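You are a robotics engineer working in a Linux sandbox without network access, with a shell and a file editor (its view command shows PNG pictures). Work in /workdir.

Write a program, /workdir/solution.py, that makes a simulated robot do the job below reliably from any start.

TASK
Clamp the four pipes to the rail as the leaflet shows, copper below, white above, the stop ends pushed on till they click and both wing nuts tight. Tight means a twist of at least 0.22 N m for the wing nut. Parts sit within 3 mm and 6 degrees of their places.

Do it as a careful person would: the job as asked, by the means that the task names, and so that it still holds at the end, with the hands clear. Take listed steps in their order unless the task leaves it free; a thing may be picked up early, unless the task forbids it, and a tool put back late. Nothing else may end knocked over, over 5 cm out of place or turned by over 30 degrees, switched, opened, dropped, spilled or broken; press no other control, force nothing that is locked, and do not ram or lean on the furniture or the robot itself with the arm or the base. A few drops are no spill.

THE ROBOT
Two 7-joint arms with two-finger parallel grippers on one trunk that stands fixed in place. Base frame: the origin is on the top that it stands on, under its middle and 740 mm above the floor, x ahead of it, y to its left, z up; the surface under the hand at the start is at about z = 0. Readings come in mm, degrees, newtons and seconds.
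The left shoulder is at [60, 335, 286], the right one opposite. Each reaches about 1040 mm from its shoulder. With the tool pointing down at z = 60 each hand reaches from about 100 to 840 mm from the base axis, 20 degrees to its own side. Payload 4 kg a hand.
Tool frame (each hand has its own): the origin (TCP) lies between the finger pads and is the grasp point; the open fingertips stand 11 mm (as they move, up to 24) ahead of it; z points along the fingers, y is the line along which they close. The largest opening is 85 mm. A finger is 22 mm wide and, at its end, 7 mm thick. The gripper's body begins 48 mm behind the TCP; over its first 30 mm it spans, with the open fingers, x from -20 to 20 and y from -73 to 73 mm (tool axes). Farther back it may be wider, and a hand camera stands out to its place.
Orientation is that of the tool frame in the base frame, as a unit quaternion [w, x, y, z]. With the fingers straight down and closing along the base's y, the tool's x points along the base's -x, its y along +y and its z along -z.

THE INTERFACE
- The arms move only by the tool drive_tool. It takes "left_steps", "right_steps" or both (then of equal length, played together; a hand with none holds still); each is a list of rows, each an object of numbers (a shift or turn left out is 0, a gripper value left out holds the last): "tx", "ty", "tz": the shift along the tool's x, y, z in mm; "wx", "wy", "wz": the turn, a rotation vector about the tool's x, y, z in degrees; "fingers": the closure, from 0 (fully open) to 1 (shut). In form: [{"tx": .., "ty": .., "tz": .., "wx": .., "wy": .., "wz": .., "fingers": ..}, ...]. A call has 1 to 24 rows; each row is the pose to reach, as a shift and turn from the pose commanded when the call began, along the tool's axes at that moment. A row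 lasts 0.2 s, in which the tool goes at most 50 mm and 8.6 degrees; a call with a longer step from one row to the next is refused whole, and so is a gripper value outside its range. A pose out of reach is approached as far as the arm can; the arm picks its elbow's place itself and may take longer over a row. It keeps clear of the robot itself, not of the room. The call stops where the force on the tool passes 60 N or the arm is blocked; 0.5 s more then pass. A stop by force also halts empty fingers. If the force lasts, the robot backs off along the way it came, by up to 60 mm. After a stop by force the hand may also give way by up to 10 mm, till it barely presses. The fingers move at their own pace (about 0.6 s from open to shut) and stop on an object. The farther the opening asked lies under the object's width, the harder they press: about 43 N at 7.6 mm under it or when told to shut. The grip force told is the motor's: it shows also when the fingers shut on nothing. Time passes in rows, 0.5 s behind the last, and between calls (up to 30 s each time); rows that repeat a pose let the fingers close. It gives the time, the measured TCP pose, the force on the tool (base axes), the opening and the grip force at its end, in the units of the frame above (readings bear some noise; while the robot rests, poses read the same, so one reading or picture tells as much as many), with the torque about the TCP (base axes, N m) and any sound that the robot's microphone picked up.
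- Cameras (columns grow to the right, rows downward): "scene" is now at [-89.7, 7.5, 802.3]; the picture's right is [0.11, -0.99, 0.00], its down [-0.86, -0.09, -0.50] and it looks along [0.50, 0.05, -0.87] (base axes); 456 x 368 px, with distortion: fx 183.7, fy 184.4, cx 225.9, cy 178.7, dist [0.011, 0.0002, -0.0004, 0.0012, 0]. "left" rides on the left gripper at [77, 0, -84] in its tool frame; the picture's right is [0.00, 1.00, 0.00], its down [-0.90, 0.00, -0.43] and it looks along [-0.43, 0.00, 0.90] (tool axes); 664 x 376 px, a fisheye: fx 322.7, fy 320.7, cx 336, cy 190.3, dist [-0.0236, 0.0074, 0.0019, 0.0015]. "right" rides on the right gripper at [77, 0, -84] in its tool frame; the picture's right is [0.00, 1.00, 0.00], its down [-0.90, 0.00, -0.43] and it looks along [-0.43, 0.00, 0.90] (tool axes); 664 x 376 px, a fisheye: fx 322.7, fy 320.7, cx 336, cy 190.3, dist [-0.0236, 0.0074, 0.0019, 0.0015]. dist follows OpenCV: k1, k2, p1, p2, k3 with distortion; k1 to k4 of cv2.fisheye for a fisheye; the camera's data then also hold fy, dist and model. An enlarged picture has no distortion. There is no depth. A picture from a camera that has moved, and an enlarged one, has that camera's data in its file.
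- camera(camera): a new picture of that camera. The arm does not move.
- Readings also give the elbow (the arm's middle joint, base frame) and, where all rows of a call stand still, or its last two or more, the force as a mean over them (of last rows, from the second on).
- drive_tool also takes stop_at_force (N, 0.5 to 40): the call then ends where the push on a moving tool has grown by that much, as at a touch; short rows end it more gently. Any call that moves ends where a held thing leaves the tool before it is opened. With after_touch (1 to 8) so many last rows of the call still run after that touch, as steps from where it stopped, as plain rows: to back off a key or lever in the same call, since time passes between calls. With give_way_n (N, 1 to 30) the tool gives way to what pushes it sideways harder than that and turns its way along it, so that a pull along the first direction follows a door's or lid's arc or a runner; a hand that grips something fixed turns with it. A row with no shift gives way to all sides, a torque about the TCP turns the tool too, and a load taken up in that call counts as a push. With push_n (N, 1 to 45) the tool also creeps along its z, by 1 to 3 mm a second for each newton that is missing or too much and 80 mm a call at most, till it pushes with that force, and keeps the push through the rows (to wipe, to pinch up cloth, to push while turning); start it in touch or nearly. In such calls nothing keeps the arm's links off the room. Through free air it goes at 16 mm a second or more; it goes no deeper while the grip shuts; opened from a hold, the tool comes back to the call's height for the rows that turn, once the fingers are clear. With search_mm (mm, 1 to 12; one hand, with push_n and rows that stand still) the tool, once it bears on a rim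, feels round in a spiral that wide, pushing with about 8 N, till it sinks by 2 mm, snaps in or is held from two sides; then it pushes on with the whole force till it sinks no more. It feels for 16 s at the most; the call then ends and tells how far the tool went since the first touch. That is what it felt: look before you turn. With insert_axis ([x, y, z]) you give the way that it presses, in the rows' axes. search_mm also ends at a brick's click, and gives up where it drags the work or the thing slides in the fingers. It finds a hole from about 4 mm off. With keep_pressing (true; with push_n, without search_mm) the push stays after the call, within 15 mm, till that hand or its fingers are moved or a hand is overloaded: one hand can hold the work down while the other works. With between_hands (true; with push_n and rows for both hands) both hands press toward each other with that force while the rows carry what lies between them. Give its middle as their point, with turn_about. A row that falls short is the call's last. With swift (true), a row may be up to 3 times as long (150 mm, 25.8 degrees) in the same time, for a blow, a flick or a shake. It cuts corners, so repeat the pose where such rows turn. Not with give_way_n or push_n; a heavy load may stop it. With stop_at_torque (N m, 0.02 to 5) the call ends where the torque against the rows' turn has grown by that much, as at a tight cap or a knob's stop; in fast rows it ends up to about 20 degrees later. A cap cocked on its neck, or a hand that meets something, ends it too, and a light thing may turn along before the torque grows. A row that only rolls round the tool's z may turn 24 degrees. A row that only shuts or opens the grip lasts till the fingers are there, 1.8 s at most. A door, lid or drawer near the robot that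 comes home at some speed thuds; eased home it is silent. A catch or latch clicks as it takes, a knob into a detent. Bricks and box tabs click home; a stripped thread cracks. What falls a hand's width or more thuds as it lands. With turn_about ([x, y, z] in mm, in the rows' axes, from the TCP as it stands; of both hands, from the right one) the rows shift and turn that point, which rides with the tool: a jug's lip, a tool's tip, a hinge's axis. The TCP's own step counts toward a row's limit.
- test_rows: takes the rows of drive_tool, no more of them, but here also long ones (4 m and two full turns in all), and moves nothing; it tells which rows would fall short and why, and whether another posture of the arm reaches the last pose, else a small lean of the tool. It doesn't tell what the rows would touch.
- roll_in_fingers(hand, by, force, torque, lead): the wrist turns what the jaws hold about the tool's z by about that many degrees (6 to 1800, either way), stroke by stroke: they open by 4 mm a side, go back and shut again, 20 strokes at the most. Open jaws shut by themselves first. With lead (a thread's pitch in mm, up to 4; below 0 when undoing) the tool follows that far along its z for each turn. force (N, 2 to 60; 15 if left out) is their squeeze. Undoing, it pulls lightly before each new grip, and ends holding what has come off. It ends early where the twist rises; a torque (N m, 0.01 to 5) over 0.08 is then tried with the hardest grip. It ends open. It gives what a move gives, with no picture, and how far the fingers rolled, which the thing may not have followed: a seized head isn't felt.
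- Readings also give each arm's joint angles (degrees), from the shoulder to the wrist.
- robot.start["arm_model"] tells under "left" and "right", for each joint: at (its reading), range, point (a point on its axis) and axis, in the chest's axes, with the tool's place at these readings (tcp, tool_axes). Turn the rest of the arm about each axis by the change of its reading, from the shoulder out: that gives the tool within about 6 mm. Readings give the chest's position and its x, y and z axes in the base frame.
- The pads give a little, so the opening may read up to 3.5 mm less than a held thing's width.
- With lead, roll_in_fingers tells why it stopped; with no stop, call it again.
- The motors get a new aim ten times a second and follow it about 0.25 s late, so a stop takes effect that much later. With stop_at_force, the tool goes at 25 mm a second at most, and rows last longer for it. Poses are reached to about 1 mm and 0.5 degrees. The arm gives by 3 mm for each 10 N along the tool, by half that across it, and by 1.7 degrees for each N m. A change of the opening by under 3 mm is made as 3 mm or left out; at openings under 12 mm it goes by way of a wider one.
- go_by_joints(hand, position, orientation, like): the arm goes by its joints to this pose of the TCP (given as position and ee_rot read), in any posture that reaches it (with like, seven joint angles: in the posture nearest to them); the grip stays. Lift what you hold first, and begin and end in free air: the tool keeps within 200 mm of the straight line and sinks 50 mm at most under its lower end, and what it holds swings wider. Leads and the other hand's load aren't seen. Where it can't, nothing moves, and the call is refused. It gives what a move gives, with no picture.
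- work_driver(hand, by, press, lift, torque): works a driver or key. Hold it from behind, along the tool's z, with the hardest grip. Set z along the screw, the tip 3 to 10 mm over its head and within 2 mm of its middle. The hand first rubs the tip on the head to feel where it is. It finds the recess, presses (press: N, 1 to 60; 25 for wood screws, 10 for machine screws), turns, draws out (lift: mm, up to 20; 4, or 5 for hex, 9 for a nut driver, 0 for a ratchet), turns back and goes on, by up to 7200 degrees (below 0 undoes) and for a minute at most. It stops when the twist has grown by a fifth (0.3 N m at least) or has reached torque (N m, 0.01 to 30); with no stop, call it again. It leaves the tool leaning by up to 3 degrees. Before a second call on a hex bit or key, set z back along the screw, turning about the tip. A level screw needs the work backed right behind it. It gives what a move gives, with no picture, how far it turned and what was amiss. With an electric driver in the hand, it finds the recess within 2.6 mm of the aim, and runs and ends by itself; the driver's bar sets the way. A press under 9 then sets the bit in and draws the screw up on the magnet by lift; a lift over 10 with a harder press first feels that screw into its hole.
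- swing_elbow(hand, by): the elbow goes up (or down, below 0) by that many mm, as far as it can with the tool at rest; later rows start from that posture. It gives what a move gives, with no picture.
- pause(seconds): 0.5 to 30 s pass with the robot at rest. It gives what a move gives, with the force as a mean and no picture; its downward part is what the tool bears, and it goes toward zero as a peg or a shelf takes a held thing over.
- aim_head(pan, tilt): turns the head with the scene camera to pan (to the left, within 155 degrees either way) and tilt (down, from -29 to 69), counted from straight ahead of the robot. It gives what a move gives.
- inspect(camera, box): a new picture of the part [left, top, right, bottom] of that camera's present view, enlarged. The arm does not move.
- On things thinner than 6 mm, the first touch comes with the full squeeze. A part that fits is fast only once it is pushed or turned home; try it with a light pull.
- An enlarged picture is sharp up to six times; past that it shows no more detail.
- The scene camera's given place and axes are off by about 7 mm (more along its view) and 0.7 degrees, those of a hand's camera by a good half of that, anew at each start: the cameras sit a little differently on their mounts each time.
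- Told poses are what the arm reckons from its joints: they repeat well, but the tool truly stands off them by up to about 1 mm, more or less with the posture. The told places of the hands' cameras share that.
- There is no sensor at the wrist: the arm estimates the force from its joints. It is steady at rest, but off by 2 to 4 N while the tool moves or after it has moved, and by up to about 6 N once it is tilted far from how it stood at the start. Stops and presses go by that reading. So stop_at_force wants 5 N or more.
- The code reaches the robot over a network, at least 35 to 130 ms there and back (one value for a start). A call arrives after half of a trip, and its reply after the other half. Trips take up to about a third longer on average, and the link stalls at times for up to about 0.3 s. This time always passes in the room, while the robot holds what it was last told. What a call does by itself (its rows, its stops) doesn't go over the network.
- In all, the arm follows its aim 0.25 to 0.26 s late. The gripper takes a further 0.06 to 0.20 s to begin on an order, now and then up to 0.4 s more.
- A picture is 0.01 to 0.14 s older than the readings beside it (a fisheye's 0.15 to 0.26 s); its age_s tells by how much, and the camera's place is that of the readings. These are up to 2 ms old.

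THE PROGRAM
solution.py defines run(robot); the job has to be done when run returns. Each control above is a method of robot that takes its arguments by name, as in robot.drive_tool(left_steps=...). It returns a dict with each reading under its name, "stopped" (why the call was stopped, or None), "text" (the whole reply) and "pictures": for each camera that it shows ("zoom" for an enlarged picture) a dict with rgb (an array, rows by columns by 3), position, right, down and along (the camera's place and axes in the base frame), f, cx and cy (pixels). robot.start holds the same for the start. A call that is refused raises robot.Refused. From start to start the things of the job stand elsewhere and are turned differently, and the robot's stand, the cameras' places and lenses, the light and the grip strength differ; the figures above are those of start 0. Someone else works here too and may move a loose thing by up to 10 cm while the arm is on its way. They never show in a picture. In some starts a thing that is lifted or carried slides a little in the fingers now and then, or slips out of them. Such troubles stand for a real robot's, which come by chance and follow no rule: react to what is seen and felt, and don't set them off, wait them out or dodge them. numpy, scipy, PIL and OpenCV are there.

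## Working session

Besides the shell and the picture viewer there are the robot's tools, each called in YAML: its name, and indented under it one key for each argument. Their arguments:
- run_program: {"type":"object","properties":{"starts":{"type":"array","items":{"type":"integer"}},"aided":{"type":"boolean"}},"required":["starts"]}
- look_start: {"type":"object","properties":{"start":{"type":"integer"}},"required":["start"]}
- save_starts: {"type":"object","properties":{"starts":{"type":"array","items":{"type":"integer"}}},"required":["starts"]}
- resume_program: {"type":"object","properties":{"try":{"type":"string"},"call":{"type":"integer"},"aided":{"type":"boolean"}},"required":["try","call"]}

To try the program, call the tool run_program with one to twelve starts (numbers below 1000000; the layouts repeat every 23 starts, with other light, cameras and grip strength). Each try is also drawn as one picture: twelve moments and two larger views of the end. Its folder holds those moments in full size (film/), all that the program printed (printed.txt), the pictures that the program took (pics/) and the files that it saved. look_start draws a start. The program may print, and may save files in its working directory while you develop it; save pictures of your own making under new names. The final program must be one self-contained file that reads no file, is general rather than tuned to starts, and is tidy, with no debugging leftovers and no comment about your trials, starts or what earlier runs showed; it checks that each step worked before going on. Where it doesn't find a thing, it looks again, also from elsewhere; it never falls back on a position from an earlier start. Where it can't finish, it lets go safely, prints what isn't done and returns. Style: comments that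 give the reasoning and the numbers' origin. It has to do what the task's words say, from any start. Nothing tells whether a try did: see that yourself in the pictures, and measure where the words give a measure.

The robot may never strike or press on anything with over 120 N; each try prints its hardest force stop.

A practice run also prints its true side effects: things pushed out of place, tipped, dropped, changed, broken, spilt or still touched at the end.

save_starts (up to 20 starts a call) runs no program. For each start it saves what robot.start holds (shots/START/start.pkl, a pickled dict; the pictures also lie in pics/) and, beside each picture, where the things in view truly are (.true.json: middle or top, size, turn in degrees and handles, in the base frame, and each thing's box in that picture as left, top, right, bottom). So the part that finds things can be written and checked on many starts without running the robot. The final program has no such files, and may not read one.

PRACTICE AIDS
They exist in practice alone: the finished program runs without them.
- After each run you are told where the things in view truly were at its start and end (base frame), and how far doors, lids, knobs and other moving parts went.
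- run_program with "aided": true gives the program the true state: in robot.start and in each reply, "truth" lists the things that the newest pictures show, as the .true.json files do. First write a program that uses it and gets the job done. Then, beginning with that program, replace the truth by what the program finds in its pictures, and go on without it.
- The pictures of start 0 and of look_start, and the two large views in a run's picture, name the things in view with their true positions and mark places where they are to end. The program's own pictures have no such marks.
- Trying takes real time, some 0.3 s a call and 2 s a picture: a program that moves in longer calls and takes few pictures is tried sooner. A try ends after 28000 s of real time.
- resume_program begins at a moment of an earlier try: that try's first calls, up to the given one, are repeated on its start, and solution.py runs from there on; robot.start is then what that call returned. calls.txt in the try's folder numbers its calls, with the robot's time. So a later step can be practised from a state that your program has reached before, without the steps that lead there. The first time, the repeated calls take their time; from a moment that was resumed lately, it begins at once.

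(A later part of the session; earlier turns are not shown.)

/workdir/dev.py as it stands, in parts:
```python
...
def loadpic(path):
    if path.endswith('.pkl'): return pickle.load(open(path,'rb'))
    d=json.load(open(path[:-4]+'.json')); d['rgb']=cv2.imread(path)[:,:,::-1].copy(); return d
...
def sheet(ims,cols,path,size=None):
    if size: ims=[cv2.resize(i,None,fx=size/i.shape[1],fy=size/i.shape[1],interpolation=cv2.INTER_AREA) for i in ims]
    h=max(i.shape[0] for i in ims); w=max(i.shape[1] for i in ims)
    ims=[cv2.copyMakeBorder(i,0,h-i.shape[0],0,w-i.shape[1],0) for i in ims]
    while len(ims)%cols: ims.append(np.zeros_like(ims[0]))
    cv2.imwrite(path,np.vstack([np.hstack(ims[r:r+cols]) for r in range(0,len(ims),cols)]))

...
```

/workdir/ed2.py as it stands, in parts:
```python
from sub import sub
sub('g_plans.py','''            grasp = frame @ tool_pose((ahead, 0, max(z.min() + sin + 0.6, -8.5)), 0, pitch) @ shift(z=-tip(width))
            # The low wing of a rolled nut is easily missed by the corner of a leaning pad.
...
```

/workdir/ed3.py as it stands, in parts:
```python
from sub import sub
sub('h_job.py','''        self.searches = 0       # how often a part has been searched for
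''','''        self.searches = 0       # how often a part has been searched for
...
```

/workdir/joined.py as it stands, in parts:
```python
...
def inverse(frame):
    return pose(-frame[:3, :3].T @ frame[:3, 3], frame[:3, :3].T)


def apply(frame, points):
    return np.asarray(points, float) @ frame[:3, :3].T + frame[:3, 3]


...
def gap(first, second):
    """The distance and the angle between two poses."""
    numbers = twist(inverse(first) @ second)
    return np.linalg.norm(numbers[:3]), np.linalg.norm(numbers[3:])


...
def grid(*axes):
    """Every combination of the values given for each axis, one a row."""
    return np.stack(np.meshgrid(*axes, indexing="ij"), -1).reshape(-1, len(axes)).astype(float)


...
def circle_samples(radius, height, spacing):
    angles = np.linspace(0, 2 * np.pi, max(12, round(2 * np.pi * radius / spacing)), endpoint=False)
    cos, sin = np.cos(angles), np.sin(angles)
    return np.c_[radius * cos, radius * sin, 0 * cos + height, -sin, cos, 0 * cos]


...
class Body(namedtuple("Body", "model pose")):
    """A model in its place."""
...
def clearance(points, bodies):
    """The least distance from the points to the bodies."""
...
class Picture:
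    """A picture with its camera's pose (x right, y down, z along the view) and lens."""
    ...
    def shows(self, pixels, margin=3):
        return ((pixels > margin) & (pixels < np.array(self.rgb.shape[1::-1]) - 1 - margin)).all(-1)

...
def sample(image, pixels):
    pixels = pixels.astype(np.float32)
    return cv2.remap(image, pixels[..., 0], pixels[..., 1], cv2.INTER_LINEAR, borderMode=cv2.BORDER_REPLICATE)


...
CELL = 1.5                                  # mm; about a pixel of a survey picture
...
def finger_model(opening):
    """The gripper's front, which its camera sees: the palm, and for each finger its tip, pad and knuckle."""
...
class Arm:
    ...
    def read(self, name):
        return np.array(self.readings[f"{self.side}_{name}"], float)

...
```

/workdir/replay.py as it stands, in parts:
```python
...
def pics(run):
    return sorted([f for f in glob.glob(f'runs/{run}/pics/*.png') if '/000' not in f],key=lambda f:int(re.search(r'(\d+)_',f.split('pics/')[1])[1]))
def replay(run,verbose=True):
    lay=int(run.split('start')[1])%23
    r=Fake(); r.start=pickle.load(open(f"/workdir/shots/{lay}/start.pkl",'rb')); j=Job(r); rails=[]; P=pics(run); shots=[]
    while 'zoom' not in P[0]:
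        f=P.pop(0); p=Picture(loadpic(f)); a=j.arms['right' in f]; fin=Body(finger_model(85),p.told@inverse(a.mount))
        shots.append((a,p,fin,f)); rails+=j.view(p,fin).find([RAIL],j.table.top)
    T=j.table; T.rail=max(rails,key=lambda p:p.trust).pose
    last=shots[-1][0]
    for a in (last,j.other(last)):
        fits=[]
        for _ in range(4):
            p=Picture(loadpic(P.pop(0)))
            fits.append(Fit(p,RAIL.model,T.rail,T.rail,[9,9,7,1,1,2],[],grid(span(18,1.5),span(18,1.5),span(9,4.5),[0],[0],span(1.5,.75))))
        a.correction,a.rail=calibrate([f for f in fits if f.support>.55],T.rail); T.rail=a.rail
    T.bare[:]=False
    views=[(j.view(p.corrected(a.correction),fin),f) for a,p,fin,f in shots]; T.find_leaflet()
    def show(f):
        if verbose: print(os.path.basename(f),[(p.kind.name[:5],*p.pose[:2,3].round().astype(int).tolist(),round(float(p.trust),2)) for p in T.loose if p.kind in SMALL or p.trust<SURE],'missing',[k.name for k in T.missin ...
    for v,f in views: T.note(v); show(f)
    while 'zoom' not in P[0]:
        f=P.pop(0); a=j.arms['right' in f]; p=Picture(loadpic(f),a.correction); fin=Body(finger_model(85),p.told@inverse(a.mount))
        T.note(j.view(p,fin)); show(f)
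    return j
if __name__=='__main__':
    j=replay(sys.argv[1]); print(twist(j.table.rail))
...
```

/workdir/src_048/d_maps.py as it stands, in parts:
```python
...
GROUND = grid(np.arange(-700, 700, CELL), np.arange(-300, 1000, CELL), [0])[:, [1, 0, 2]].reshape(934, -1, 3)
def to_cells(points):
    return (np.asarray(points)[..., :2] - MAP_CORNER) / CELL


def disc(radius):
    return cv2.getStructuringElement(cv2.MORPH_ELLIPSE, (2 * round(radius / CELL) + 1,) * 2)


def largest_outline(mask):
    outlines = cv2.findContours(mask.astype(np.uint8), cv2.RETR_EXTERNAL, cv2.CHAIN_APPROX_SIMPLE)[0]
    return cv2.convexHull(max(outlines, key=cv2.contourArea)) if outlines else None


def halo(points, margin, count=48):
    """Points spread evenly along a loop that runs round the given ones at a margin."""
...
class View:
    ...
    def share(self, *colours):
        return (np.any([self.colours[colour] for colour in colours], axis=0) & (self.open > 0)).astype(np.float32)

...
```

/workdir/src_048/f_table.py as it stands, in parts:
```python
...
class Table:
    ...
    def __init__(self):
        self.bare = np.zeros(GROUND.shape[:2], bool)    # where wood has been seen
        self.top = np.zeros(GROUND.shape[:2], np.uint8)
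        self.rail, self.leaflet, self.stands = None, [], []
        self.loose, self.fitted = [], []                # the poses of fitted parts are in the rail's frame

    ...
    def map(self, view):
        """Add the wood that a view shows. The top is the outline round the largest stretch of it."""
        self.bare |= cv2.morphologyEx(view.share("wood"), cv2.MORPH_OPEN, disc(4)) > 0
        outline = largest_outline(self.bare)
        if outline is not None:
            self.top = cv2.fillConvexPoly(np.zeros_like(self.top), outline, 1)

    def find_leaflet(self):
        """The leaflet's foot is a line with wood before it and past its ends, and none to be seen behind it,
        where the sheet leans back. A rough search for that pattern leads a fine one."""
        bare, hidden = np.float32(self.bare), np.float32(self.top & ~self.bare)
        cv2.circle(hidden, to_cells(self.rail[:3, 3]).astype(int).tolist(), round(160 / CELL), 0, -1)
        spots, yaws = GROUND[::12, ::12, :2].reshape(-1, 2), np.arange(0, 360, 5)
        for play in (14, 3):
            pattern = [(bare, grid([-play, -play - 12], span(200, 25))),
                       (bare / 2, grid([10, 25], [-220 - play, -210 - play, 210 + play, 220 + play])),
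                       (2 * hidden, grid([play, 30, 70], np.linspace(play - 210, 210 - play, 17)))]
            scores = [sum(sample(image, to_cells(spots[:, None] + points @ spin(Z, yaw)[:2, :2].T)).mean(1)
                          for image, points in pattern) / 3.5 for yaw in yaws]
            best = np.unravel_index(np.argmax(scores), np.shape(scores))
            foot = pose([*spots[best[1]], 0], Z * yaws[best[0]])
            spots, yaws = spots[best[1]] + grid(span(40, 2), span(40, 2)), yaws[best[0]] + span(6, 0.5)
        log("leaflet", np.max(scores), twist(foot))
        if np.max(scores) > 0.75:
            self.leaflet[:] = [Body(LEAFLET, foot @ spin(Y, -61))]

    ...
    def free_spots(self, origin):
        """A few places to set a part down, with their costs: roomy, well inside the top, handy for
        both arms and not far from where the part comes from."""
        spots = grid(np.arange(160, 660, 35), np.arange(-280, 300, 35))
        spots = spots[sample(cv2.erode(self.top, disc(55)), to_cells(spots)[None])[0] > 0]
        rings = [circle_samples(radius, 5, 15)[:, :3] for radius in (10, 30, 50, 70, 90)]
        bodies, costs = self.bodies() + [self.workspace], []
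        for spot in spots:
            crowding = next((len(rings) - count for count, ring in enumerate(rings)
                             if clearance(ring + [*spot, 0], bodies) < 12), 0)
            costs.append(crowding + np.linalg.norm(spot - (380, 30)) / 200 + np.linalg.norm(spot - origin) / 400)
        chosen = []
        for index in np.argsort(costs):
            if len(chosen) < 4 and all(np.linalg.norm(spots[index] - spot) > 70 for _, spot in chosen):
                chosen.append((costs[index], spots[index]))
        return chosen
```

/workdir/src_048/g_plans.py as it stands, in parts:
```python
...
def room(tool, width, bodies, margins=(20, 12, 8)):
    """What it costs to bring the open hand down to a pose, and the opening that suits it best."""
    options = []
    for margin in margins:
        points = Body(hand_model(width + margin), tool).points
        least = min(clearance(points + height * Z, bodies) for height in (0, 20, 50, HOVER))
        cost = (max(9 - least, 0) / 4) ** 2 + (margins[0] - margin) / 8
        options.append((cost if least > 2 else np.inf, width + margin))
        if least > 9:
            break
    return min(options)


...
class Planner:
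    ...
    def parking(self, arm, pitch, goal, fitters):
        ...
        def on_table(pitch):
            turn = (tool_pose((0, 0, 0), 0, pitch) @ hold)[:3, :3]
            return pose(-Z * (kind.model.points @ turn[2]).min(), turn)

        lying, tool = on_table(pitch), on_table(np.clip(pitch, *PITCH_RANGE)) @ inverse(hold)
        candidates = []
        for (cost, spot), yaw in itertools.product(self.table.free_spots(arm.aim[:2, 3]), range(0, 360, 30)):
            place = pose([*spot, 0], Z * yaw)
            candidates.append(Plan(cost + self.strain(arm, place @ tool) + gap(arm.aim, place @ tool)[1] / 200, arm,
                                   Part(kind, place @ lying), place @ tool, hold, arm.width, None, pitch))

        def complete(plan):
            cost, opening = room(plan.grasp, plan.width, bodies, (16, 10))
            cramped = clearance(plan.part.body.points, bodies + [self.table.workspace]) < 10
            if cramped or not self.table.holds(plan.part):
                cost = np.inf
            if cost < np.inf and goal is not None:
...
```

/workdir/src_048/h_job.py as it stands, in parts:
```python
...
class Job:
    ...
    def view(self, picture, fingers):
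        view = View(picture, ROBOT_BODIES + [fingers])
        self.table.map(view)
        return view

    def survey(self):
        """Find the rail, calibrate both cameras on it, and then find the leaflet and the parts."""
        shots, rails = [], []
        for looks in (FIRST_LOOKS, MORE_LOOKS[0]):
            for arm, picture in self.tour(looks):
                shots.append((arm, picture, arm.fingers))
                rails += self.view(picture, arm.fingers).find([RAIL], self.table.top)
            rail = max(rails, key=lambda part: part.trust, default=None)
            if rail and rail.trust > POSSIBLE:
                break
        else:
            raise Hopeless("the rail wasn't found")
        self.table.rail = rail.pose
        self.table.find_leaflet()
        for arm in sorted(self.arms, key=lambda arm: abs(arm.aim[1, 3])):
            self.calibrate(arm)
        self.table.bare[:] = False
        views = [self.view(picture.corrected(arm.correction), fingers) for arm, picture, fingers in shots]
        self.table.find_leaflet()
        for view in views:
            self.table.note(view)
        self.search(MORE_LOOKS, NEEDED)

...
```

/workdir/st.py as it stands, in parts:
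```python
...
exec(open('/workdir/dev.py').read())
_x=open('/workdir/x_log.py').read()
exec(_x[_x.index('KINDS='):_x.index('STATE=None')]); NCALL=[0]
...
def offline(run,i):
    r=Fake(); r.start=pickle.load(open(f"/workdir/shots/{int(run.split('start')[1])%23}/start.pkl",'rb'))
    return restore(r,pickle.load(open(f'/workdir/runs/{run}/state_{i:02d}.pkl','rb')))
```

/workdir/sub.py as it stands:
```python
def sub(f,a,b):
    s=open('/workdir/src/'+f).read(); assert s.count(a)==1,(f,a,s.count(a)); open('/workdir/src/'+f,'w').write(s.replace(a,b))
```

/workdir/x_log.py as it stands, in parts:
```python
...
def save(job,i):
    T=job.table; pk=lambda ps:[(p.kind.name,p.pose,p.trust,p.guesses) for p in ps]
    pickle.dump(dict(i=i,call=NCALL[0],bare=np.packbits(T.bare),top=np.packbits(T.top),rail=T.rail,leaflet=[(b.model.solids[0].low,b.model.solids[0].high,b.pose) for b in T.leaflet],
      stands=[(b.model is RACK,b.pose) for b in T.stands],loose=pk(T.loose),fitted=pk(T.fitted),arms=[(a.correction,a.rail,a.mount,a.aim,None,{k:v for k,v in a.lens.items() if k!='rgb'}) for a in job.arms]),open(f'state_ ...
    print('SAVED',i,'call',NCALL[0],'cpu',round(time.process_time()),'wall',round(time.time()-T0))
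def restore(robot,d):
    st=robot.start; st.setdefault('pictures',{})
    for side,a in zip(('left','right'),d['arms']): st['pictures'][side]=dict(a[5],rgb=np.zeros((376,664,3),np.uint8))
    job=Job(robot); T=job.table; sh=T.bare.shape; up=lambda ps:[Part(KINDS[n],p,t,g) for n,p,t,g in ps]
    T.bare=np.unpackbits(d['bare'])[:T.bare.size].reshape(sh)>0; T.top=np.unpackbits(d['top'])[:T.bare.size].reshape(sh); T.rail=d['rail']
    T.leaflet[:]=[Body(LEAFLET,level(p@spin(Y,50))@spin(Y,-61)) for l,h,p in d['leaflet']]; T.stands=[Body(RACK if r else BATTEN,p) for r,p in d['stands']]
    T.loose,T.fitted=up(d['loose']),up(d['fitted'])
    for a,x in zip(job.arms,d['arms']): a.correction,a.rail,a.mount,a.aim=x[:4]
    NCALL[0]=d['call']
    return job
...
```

View /workdir/m.png

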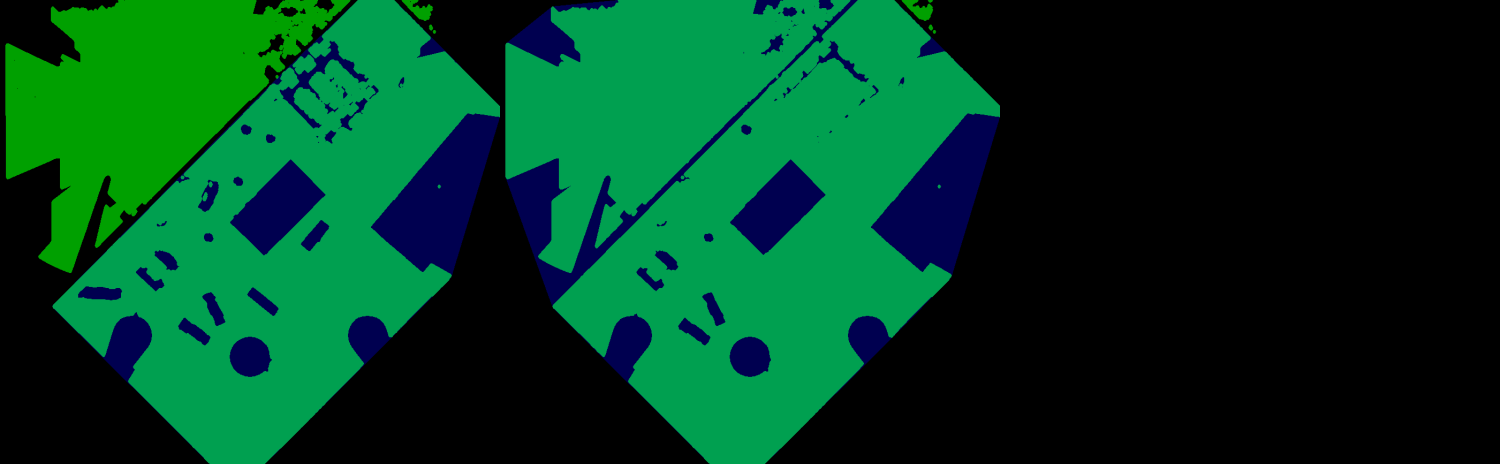

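```bash
cd /workdir && cp -r src src_049 && cat > ed.py <<'E'
from sub import sub
sub('f_table.py','''        self.top = np.zeros(GROUND.shape[:2], np.uint8)
''','''        self.rim = np.zeros(GROUND.shape[:2], bool)     # where green has been seen, as on the top's edge
        self.top = np.zeros(GROUND.shape[:2], np.uint8)
''')
sub('f_table.py','''        """Add the wood that a view shows. The top is the outline round the largest stretch of it."""
        self.bare |= cv2.morphologyEx(view.share("wood"), cv2.MORPH_OPEN, disc(4)) > 0
        outline = largest_outline(self.bare)
        if outline is not None:
            self.top = cv2.fillConvexPoly(np.zeros_like(self.top), outline, 1)
''','''        """Add the wood that a view shows. The floor may be wooden too, so the top is the outline round
        that stretch of it, parted from the rest by the green edge, of which most lies near the robot."""
        self.bare |= cv2.morphologyEx(view.share("wood"), cv2.MORPH_OPEN, disc(4)) > 0
        self.rim |= view.share("green") > 0
        count, stretches = cv2.connectedComponents(
            cv2.morphologyEx(np.uint8(self.bare & ~self.rim), cv2.MORPH_OPEN, disc(9)))
        if count > 1:
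            weights = np.exp(-np.linalg.norm(GROUND, axis=2) / 150)
            nearest = 1 + np.bincount(stretches.ravel(), weights.ravel())[1:].argmax()
            outline = cv2.convexHull(cv2.findNonZero(np.uint8(stretches == nearest)))
            self.top = cv2.fillConvexPoly(np.zeros_like(self.top), outline, 1)
''')
sub('d_maps.py','''def largest_outline(mask):
    outlines = cv2.findContours(mask.astype(np.uint8), cv2.RETR_EXTERNAL, cv2.CHAIN_APPROX_SIMPLE)[0]
    return cv2.convexHull(max(outlines, key=cv2.contourArea)) if outlines else None


''','')
sub('h_job.py','''        self.table.bare[:] = False
''','''        self.table.bare[:] = self.table.rim[:] = False
''')
E
python ed.py; grep -n largest_outline src/*; cat > top_ev.py <<'E'
exec(open('/workdir/replay.py').read().split("if __name__")[0])
runs=sys.argv[2:]; ims=[]
for run in runs:
    lay=int(run.split('start')[1])%23
    j=offline(run,0) if os.path.exists(f'runs/{run}/state_00.pkl') else replay(run,False)
    T=j.table; T.bare[:]=T.rim[:]=False; old=T.top.copy(); r=[]
    for i,f in enumerate([f for f in pics(run) if 'zoom' not in f][:45]):
        a=j.arms['right' in f]; p=Picture(loadpic(f),a.correction); j.view(p,Body(finger_model(85),p.told@inverse(a.mount)))
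        ys=np.arange(0,-700,-3.); v=sample(T.top,to_cells(apply(T.rail,np.c_[0*ys,ys,0*ys]))[None])[0]
        r.append(int(-ys[np.argmin(v)]) if v.min()==0 else 999)
    print(run,lay,r[:6],sorted(set(r[6:])),len(r),round(T.top.sum()/old.sum(),2),flush=True)
    ims.append(np.ascontiguousarray(np.dstack([T.top*120,T.bare*np.uint8(120),T.rim*np.uint8(255)]).astype(np.uint8).transpose(1,0,2)[::-1,::-1]))
sheet(ims,6,sys.argv[1],320)
E
time (python top_ev.py a.png 035_start16 044_start115 044_start116 044_start117 044_start118 044_start119 048_start189 047_start167 048_start168 048_start169 047_start147 047_start148 > p0.txt & python top_ev.py b.png 049_start177 048_start172 048_start173 048_start174 047_start152 048_start176 043_start63 047_start156 043_start42 047_start158 043_start67 038_start22 > p1.txt; wait); cat p0.txt p1.txt; python -c "
import cv2,numpy as np
cv2.imwrite('m.png',np.vstack([cv2.imread('a.png'),cv2.imread('b.png')]))"
```

```text
035_start16 16 [255, 255, 255, 255, 255, 255] [255] 36 1.0
044_start115 0 [252, 252, 252, 255, 255, 255] [] 6 0.99
044_start116 1 [258, 258, 258, 258, 255, 255] [255] 10 0.96
044_start117 2 [255, 255, 255, 255, 255, 255] [255, 258] 45 1.0
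044_start118 3 [0, 255, 255, 255, 255, 255] [255] 20 0.96
044_start119 4 [255, 255, 255, 255, 255, 255] [255] 21 1.0
048_start189 5 [255, 255, 255, 255, 255, 255] [252, 255] 18 1.0
047_start167 6 [252, 252, 255, 255, 255, 255] [] 6 1.0
048_start168 7 [252, 255, 255, 255, 255, 255] [255] 17 1.0
048_start169 8 [255, 255, 255, 252, 252, 252] [252] 16 0.98
047_start147 9 [255, 255, 255, 255, 255, 255] [255] 15 1.0
047_start148 10 [255, 255, 255, 255, 255, 255] [255] 18 1.0
049_start177 16 [255, 255, 255, 255, 255, 255] [255] 37 1.01
048_start172 11 [252, 255, 255, 255, 255, 255] [252, 255] 16 1.0
048_start173 12 [252, 252, 252, 255, 258, 258] [258] 7 1.0
048_start174 13 [255, 255, 255, 255, 255, 255] [252, 255] 15 1.0
047_start152 14 [255, 255, 255, 255, 255, 255] [255] 7 1.02
048_start176 15 [255, 255, 255, 255, 255, 255] [255] 7 1.0
043_start63 17 [255, 255, 255, 258, 258, 258] [255, 258] 16 1.0
047_start156 18 [255, 255, 255, 255, 255, 255] [255] 7 1.0
043_start42 19 [255, 255, 255, 255, 255, 255] [255] 16 1.0
047_start158 20 [255, 255, 255, 255, 255, 255] [255] 11 1.0
043_start67 21 [255, 255, 255, 255, 255, 255] [255] 16 1.0
038_start22 22 [255, 255, 255, 255, 255, 255] [255] 17 1.0
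real	2m29.372s
user	3m13.086s
sys	0m5.821s
```

View /workdir/m.png

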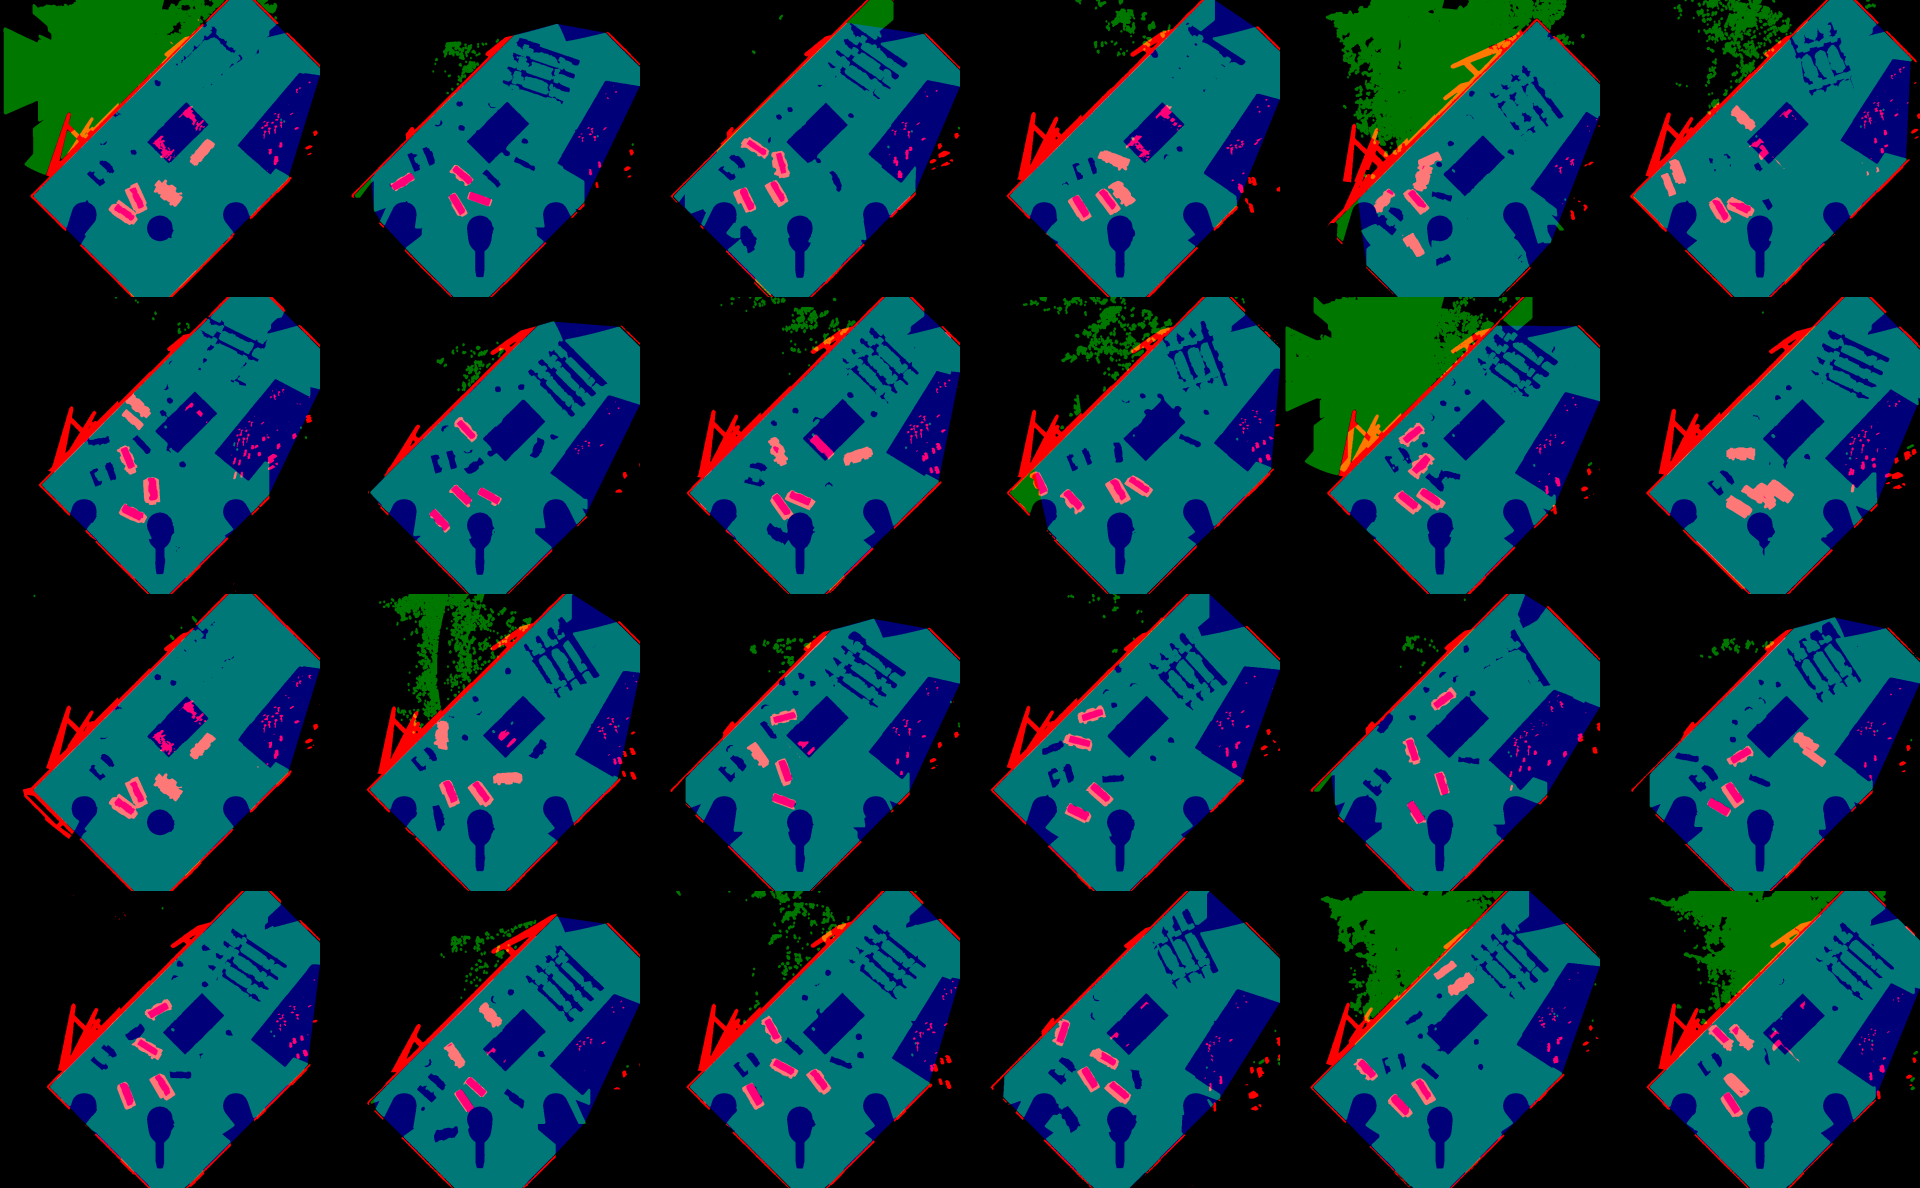

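```bash
cd /workdir && cat > ed.py <<'E'
from sub import sub
sub('f_table.py','''        self.bare = np.zeros(GROUND.shape[:2], bool)    # where wood has been seen
        self.rim = np.zeros(GROUND.shape[:2], bool)     # where green has been seen, as on the top's edge
''','''        self.wood = np.zeros(GROUND.shape[:2])          # how much oftener wood has been seen than green
''')
sub('f_table.py','''        self.bare |= cv2.morphologyEx(view.share("wood"), cv2.MORPH_OPEN, disc(4)) > 0
        self.rim |= view.share("green") > 0
        count, stretches = cv2.connectedComponents(
            cv2.morphologyEx(np.uint8(self.bare & ~self.rim), cv2.MORPH_OPEN, disc(9)))
''','''        self.wood += cv2.morphologyEx(view.share("wood"), cv2.MORPH_OPEN, disc(4)) - view.share("green")
        count, stretches = cv2.connectedComponents(cv2.morphologyEx(np.uint8(self.wood > 0), cv2.MORPH_OPEN, disc(3)))
''')
sub('f_table.py','''np.float32(self.bare), np.float32(self.top & ~self.bare)''','''np.float32(self.wood > 0), np.float32(self.top & (self.wood <= 0))''')
sub('h_job.py','''        self.table.bare[:] = self.table.rim[:] = False
''','''        self.table.wood[:] = 0
''')
E
python ed.py
python - <<'E'
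import re
s=open('/workdir/x_log.py').read()
s=s.replace("bare=np.packbits(T.bare)","bare=np.packbits(T.wood>0)").replace("sh=T.bare.shape","sh=T.wood.shape").replace("T.bare=np.unpackbits(d['bare'])[:T.bare.size].reshape(sh)>0; T.top=np.unpackbits(d['top'])[:T.bare.size]","T.wood=np.unpackbits(d['bare'])[:T.wood.size].reshape(sh)*1.0; T.top=np.unpackbits(d['top'])[:T.wood.size]")
open('/workdir/x_log.py','w').write(s)
E
sed -i 's/T.bare\[:\]=False/T.wood[:]=0/' replay.py; sed -i 's/T.bare\[:\]=T.rim\[:\]=False/T.wood[:]=0/; s/T.bare\*np.uint8(120),T.rim\*np.uint8(255)/(T.wood>0)*np.uint8(120),(T.wood<0)*np.uint8(255)/' top_ev.py
python - <<'E'
s=open('/workdir/top_ev.py').read()
s=s.replace("    T=j.table; T.wood[:]=0;","    T=j.table; T.wood[:]=0; leaf=T.leaflet[0].pose if T.leaflet else None; lg=None;")
s=s.replace("        ys=np.arange","        if i==5: T.leaflet[:]=[]; T.find_leaflet(); lg=np.round(gap(leaf,T.leaflet[0].pose)) if T.leaflet else 'NOLEAF'\n        ys=np.arange")
s=s.replace("round(T.top.sum()/old.sum(),2),","round(T.top.sum()/old.sum(),2),lg,")
open('/workdir/top_ev.py','w').write(s)
E
time (python top_ev.py a.png 035_start16 044_start115 044_start116 044_start117 044_start118 044_start119 048_start189 047_start167 048_start168 048_start169 047_start147 047_start148 > p0.txt & python top_ev.py b.png 049_start177 048_start172 048_start173 048_start174 047_start152 048_start176 043_start63 047_start156 043_start42 047_start158 043_start67 038_start22 > p1.txt; wait); cat p0.txt p1.txt; python -c "
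import cv2,numpy as np
cv2.imwrite('m.png',cv2.resize(np.vstack([cv2.imread('a.png'),cv2.imread('b.png')]),None,fx=.8,fy=.8,interpolation=cv2.INTER_AREA))"
```

```text
035_start16 16 [255, 255, 255, 255, 255, 255] [255] 36 1.0 [6. 0.]
044_start115 0 [252, 252, 252, 255, 255, 255] [] 6 1.0 [6. 0.]
044_start116 1 [258, 258, 258, 258, 258, 258] [258] 10 1.0 [5. 0.]
044_start117 2 [255, 255, 255, 255, 255, 255] [255, 258] 45 1.0 [4. 0.]
044_start118 3 [0, 255, 255, 255, 255, 255] [255] 20 1.0 [7. 1.]
044_start119 4 [255, 255, 255, 255, 255, 255] [255] 21 1.0 [4. 0.]
048_start189 5 [255, 255, 255, 255, 255, 255] [255] 18 1.0 [2. 0.]
047_start167 6 [252, 252, 255, 255, 255, 255] [] 6 1.0 [2. 0.]
048_start168 7 [252, 255, 255, 255, 255, 255] [255] 17 1.0 [0. 0.]
048_start169 8 [255, 255, 255, 252, 252, 252] [252, 255] 16 1.0 [2. 0.]
047_start147 9 [255, 255, 255, 255, 255, 255] [255] 15 1.0 [0. 0.]
047_start148 10 [255, 255, 255, 255, 255, 255] [255] 18 1.0 [0. 0.]
049_start177 16 [255, 255, 255, 255, 255, 255] [255] 37 1.0 [0. 0.]
048_start172 11 [252, 255, 255, 255, 255, 255] [255] 16 1.0 [10.  0.]
048_start173 12 [252, 252, 252, 258, 258, 258] [258] 7 1.0 [2. 0.]
048_start174 13 [255, 255, 255, 255, 255, 255] [255] 15 1.0 [0. 0.]
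047_start152 14 [255, 255, 255, 255, 255, 255] [255] 7 1.03 [3. 1.]
048_start176 15 [255, 255, 255, 255, 255, 255] [255] 7 1.0 [2. 1.]
043_start63 17 [255, 255, 255, 258, 258, 258] [255, 258] 16 1.0 [3. 0.]
047_start156 18 [255, 255, 255, 255, 255, 255] [255] 7 1.0 [0. 0.]
043_start42 19 [255, 255, 255, 255, 255, 255] [255] 16 1.0 [8. 1.]
047_start158 20 [255, 255, 255, 255, 255, 255] [255] 11 1.0 [0. 0.]
043_start67 21 [255, 255, 255, 255, 258, 258] [255, 258] 16 1.0 [10.  0.]
038_start22 22 [255, 255, 255, 255, 255, 255] [255] 17 1.0 [22.  1.]
real	2m22.213s
user	3m17.914s
sys	0m5.648s
```

View /workdir/m.png

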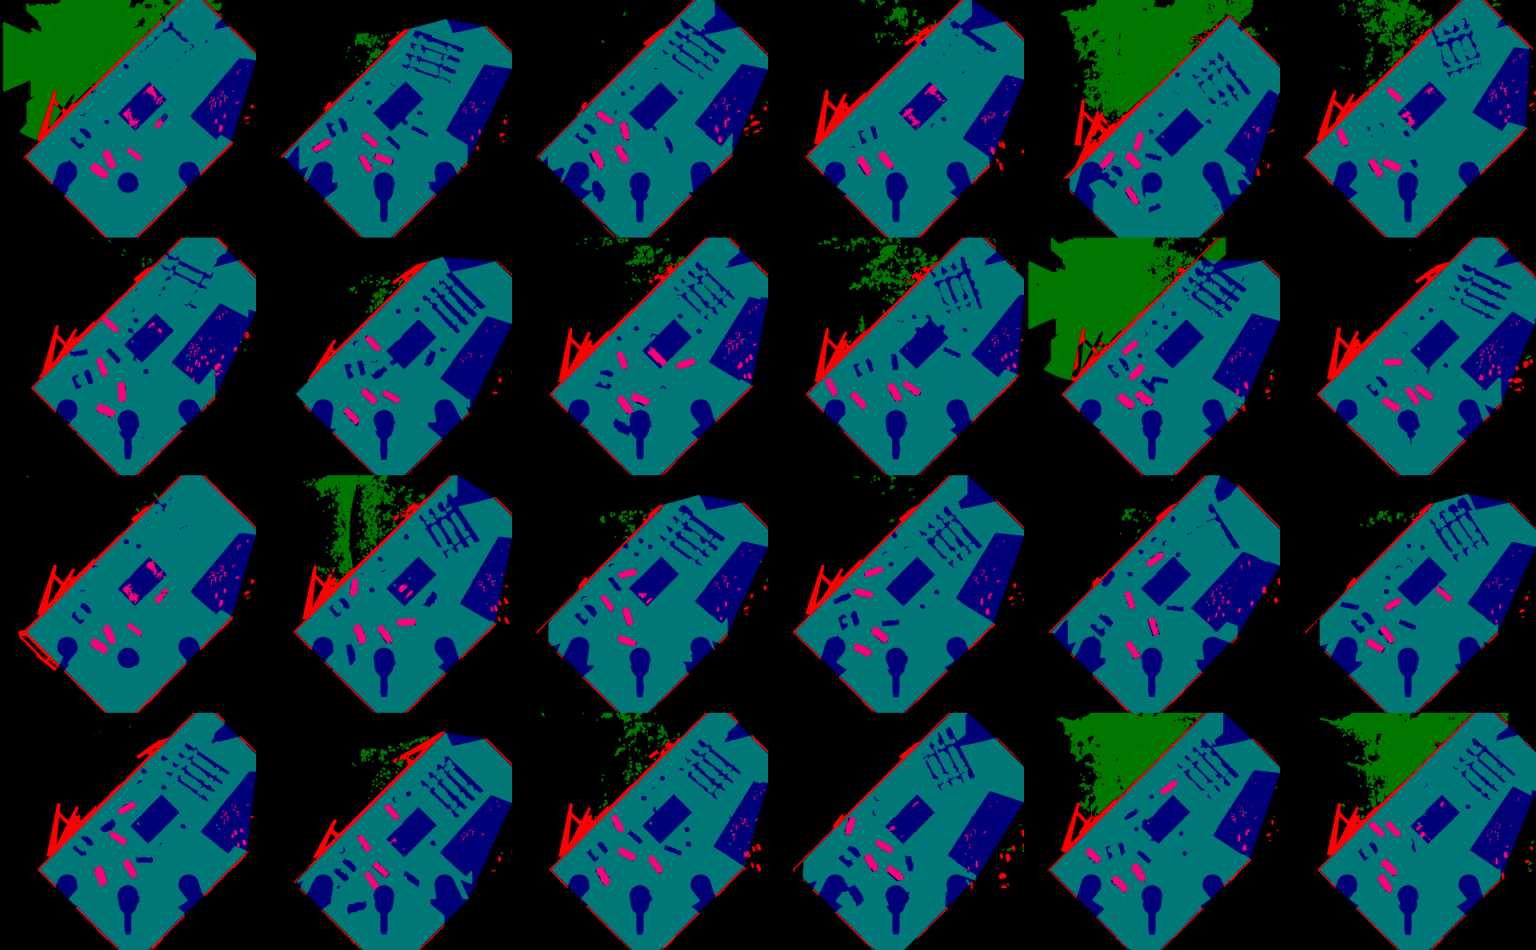

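```bash
cd /workdir && cat > ed.py <<'E'
from sub import sub
sub('f_table.py','''        """A few places to set a part down, with their costs: roomy, well inside the top, handy for
        both arms and not far from where the part comes from."""
        spots = grid(np.arange(160, 660, 35), np.arange(-280, 300, 35))
        spots = spots[sample(cv2.erode(self.top, disc(55)), to_cells(spots)[None])[0] > 0]
        rings = [circle_samples(radius, 5, 15)[:, :3] for radius in (10, 30, 50, 70, 90)]
        bodies, costs = self.bodies() + [self.workspace], []
        for spot in spots:
            crowding = next((len(rings) - count for count, ring in enumerate(rings)
                             if clearance(ring + [*spot, 0], bodies) < 12), 0)
            costs.append(crowding + np.linalg.norm(spot - (380, 30)) / 200 + np.linalg.norm(spot - origin) / 400)
        chosen = []
        for index in np.argsort(costs):
            if len(chosen) < 4 and all(np.linalg.norm(spots[index] - spot) > 70 for _, spot in chosen):
                chosen.append((costs[index], spots[index]))
        return chosen
''','''        """A few places to set a part down, with their costs: roomy, handy for both arms, not far from where
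        the part comes from, and away from the edge, over which it might bounce if it slipped out."""
        spots = grid(np.arange(160, 660, 30), np.arange(-280, 300, 30))
        margins = CELL * sample(cv2.distanceTransform(self.top, cv2.DIST_L2, 5), to_cells(spots)[None])[0]
        rings = [circle_samples(radius, 5, 15)[:, :3] for radius in (10, 30, 50, 70, 90)]
        bodies, options, chosen = self.bodies() + [self.workspace], [], []
        for spot, margin in zip(spots[margins > 55], margins[margins > 55]):
            crowding = next((len(rings) - count for count, ring in enumerate(rings)
                             if clearance(ring + [*spot, 0], bodies) < 12), 0)
            options.append((crowding + np.linalg.norm(spot - (380, 30)) / 300 + np.linalg.norm(spot - origin) / 150
                            + (max(150 - margin, 0) / 45) ** 2, spot))
        for cost, spot in sorted(options, key=lambda option: option[0]):
            if len(chosen) < 5 and all(np.linalg.norm(spot - other) > 55 for _, other in chosen):
                chosen.append((cost, spot))
        return chosen
''')
E
python ed.py; time (python park_ev.py 0 > p0.txt &  python park_ev.py 1 > p1.txt; wait); cat p0.txt p1.txt
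```

```text
0 s [460, 80] e129>113 d22 y3 s0.0 l2.3 | s [490, 50] e49>113 d65 y22 s0.0 l2.3 | w [430, 140] e49>92 d44 y157 s1.4 l2.6 |
2 s [190, -190] e322>294 d174 y39 s6.1 l2.9 | w [160, 50] e134>292 d189 y10 s2.3 l3.0 |
4 s [310, -190] e350>326 d38 y21 s3.9 l3.3 | s [550, 20] e46>91 d69 y152 s0.0 l2.4 | w [340, -250] e232>305 d81 y60 s4.1 l4.2 |
6 s [190, -190] e78>296 d420 y143 s0.0 l2.9 | s [460, 20] e57>103 d52 y0 s0.1 l2.4 |
8 s [550, -100] e114>125 d16 y163 s0.1 l2.6 | s [280, -280] e310>295 d234 y162 s5.4 l3.1 | w [430, 80] e83>83 d64 y0 s0.0 l2.4 |
10 s [550, -70] e105>107 d13 y171 s0.0 l2.6 | s [580, -100] e109>108 d35 y171 s0.0 l2.7 | w [340, 110] e60>128 d141 y0 s0.3 l2.5 |
12 s [280, -190] e84>304 d352 y10 s0.0 l3.1 | s [550, -10] e49>114 d90 y164 s0.0 l2.5 | w [160, 200] e42>238 d202 y42 s0.1 l2.5 |
14 s [460, 110] e86>92 d10 y45 s0.0 l2.2 | s [550, -10] e41>113 d232 y149 s0.0 l2.5 | w [580, -70] e97>135 d48 y5 s0.0 l3.2 |
16 s [520, 20] e124>115 d32 y173 s0.0 l3.8 | s [580, -10] e513>568 d59 y146 s0.0 l2.5 | w [610, 290] e366>396 d242 y74 s0.0 l2.7 |
18 s [400, -10] e133>117 d18 y35 s0.7 l2.4 | s [370, 50] e51>96 d47 y11 s0.5 l2.5 | w [490, -70] e63>96 d34 y12 s0.7 l2.4 |
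20 s [520, 20] e73>111 d59 y162 s0.0 l2.4 | w [370, 170] e92>111 d93 y153 s0.0 l2.4 |
22 s [460, 20] e130>105 d26 y9 s0.2 l2.4 | s [220, -220] e29>292 d481 y3 s0.0 l2.9 | w [640, -130] e92>83 d55 y115 s0.0 l2.3 |
mean [130.1 180.5 113.2  78.4   0.8   2.7] min edge [ 83. 105. 114.]
1 s [520, 20] e98>114 d24 y5 s0.0 l2.4 | s [220, -190] e344>262 d131 y4 s0.1 l1.1 | w [610, -70] e123>113 d25 y47 s0.0 l6.3 |
3 s [400, -70] e115>111 d36 y174 s1.3 l5.1 | w [430, -70] e97>90 d89 y30 s1.1 l2.5 |
5 s [220, -130] e360>305 d56 y8 s4.7 l2.7 | s [190, -190] e153>242 d350 y149 s0.2 l1.7 | w [370, 170] e58>111 d154 y60 s0.0 l2.5 |
7 s [310, -280] e325>316 d181 y140 s4.9 l3.2 | w [370, 110] e131>103 d35 y30 s0.1 l2.2 |
9 s [580, -130] e117>125 d9 y136 s0.0 l2.7 | s [520, -40] e136>104 d36 y5 s0.0 l2.5 | w [220, 80] e46>229 d428 y95 s1.3 l3.2 |
11 s [400, 50] e136>125 d34 y13 s0.3 l2.4 | w [400, 50] e104>125 d86 y83 s0.5 l2.3 |
13 s [460, 80] e112>113 d77 y142 s0.0 l2.3 | s [310, -220] e340>305 d53 y151 s4.3 l3.2 | w [520, 50] e42>92 d55 y0 s0.0 l2.3 |
15 s [250, -160] e109>306 d328 y173 s0.0 l3.0 | s [280, -190] e66>306 d380 y0 s0.0 l3.1 | w [280, -190] e131>306 d305 y47 s5.0 l4.2 |
17 s [250, 80] e346>209 d405 y32 s0.9 l5.3 | s [220, -280] e54>250 d537 y23 s0.0 l3.1 | w [250, 110] e49>188 d400 y69 s0.9 l3.0 |
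19 s [340, 110] e85>125 d231 y55 s0.0 l3.4 | s [400, 80] e79>104 d315 y163 s0.1 l2.4 | w [190, 50] e254>271 d21 y60 s3.4 l3.4 |
21 s [550, -10] e114>113 d15 y48 s0.0 l2.5 | s [280, -190] e363>303 d64 y129 s4.5 l3.1 | w [610, -40] e60>92 d40 y30 s0.0 l2.3 |
mean [151.5 185.4 163.5  70.1   1.1   3. ] min edge [ 90. 111. 125.]
real	2m48.985s
user	5m16.290s
sys	0m0.390s
```

```bash
cd /workdir && cat > ed.py <<'E'
from sub import sub
sub('f_table.py','np.linalg.norm(spot - origin) / 150','np.linalg.norm(spot - origin) / 100')
sub('f_table.py','max(150 - margin, 0) / 45','max(140 - margin, 0) / 40')
sub('g_plans.py','gap(arm.aim, place @ tool)[1] / 200','gap(arm.aim, place @ tool)[1] / 100')
sub('g_plans.py','''        options.append((cost if least > 2 else np.inf, width + margin))''',
'''        # With under 2 mm to spare a finger may well touch, so that is a last resort.
        options.append((cost + 30 * (least < 2) if least > 0.5 else np.inf, width + margin))''')
E
python ed.py; time (python park_ev.py 0 > p0.txt &  python park_ev.py 1 > p1.txt; wait); cat p0.txt p1.txt
```

```text
0 s [460, 80] e129>113 d22 y3 s0.0 l2.3 | s [490, 50] e49>113 d65 y22 s0.0 l2.3 | w [460, 80] e49>113 d96 y157 s0.6 l2.4 |
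2 s [190, -160] e322>315 d188 y9 s5.8 l2.8 | w [160, 230] e134>166 d41 y10 s0.2 l5.0 |
4 s [310, -190] e350>326 d38 y21 s3.9 l3.3 | s [550, 20] e46>91 d69 y28 s0.0 l3.5 | w [340, -250] e232>305 d81 y60 s4.1 l4.2 |
6 s [550, -70] e78>102 d46 y157 s0.0 l2.6 | s [460, 20] e57>103 d52 y0 s0.1 l2.4 |
8 s [550, -100] e114>125 d16 y163 s0.1 l2.6 | s [280, -280] e310>295 d234 y162 s5.4 l3.1 | w [430, 80] e83>83 d64 y0 s0.0 l2.4 |
10 s [550, -70] e105>107 d13 y171 s0.0 l2.6 | s [580, -100] e109>108 d35 y171 s0.0 l2.7 | w [340, 110] e60>128 d141 y0 s0.3 l2.5 |
12 s [280, -190] e84>304 d352 y10 s0.0 l3.1 | s [580, -40] e49>114 d68 y164 s0.0 l2.5 | w [160, 200] e42>238 d202 y42 s0.1 l2.5 |
14 s [460, 110] e86>92 d10 y45 s0.0 l2.2 | s [550, -10] e41>113 d232 y149 s0.0 l2.5 | w [580, -70] e97>135 d48 y5 s0.0 l3.2 |
16 s [520, 20] e124>115 d32 y173 s0.0 l3.8 | s [580, -10] e513>568 d59 y146 s0.0 l2.5 | w [610, 290] e366>396 d242 y74 s0.0 l2.7 |
18 s [400, -10] e133>117 d18 y35 s0.7 l2.4 | s [370, 50] e51>96 d47 y11 s0.5 l2.5 | w [490, -70] e63>96 d34 y12 s0.7 l2.4 |
20 s [610, -40] e73>90 d64 y48 s0.0 l2.6 | w [430, 110] e92>111 d20 y27 s0.2 l2.3 |
22 s [460, 20] e130>105 d26 y9 s0.2 l2.4 | s [430, 80] e29>84 d310 y153 s0.0 l2.3 | w [640, -130] e92>83 d55 y115 s0.0 l2.3 |
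mean [130.1 165.1  91.5  71.3   0.7   2.7] min edge [ 83. 102. 113.]
1 s [520, 20] e98>114 d24 y5 s0.0 l2.4 | s [220, -130] e344>304 d88 y26 s0.5 l1.1 | w [610, -70] e123>113 d25 y47 s0.0 l6.3 |
3 s [400, -70] e115>111 d36 y174 s1.3 l5.1 | w [430, -70] e97>90 d89 y30 s1.1 l2.5 |
5 s [220, -130] e360>305 d56 y8 s4.7 l2.7 | s [490, 20] e153>132 d32 y149 s0.2 l1.0 | w [370, 170] e58>111 d154 y60 s0.0 l2.5 |
7 s [250, -250] e325>294 d247 y20 s6.0 l3.0 | w [370, 110] e131>103 d35 y30 s0.1 l2.2 |
9 s [580, -130] e117>125 d9 y136 s0.0 l2.7 | s [520, -40] e136>104 d36 y5 s0.0 l2.5 | w [610, -70] e46>62 d17 y5 s0.4 l2.3 |
11 s [400, 50] e136>125 d34 y13 s0.3 l2.4 | w [460, 20] e104>104 d20 y83 s0.2 l2.2 |
13 s [460, 80] e112>113 d77 y38 s0.0 l3.4 | s [310, -220] e340>305 d53 y151 s4.3 l3.2 | w [520, 50] e42>92 d55 y0 s0.0 l2.3 |
15 s [430, 80] e109>135 d30 y23 s0.0 l2.3 | s [610, -70] e66>113 d65 y150 s0.0 l2.6 | w [550, -10] e131>113 d20 y163 s0.0 l2.4 |
17 s [310, -280] e346>313 d75 y148 s4.9 l3.2 | s [580, -130] e54>125 d184 y143 s0.0 l2.7 | w [580, -100] e49>104 d56 y51 s0.2 l2.3 |
19 s [490, -10] e85>104 d42 y25 s0.0 l2.4 | s [580, -130] e79>125 d61 y137 s0.0 l2.7 | w [190, 50] e254>271 d21 y60 s3.4 l3.4 |
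21 s [550, -10] e114>113 d15 y48 s0.0 l2.5 | s [280, -190] e363>303 d64 y129 s4.5 l3.1 | w [610, -40] e60>92 d40 y30 s0.0 l2.3 |
mean [151.5 154.   58.7  69.6   1.1   2.7] min edge [ 62. 104. 113.]
real	2m48.304s
user	5m18.447s
sys	0m0.360s
```

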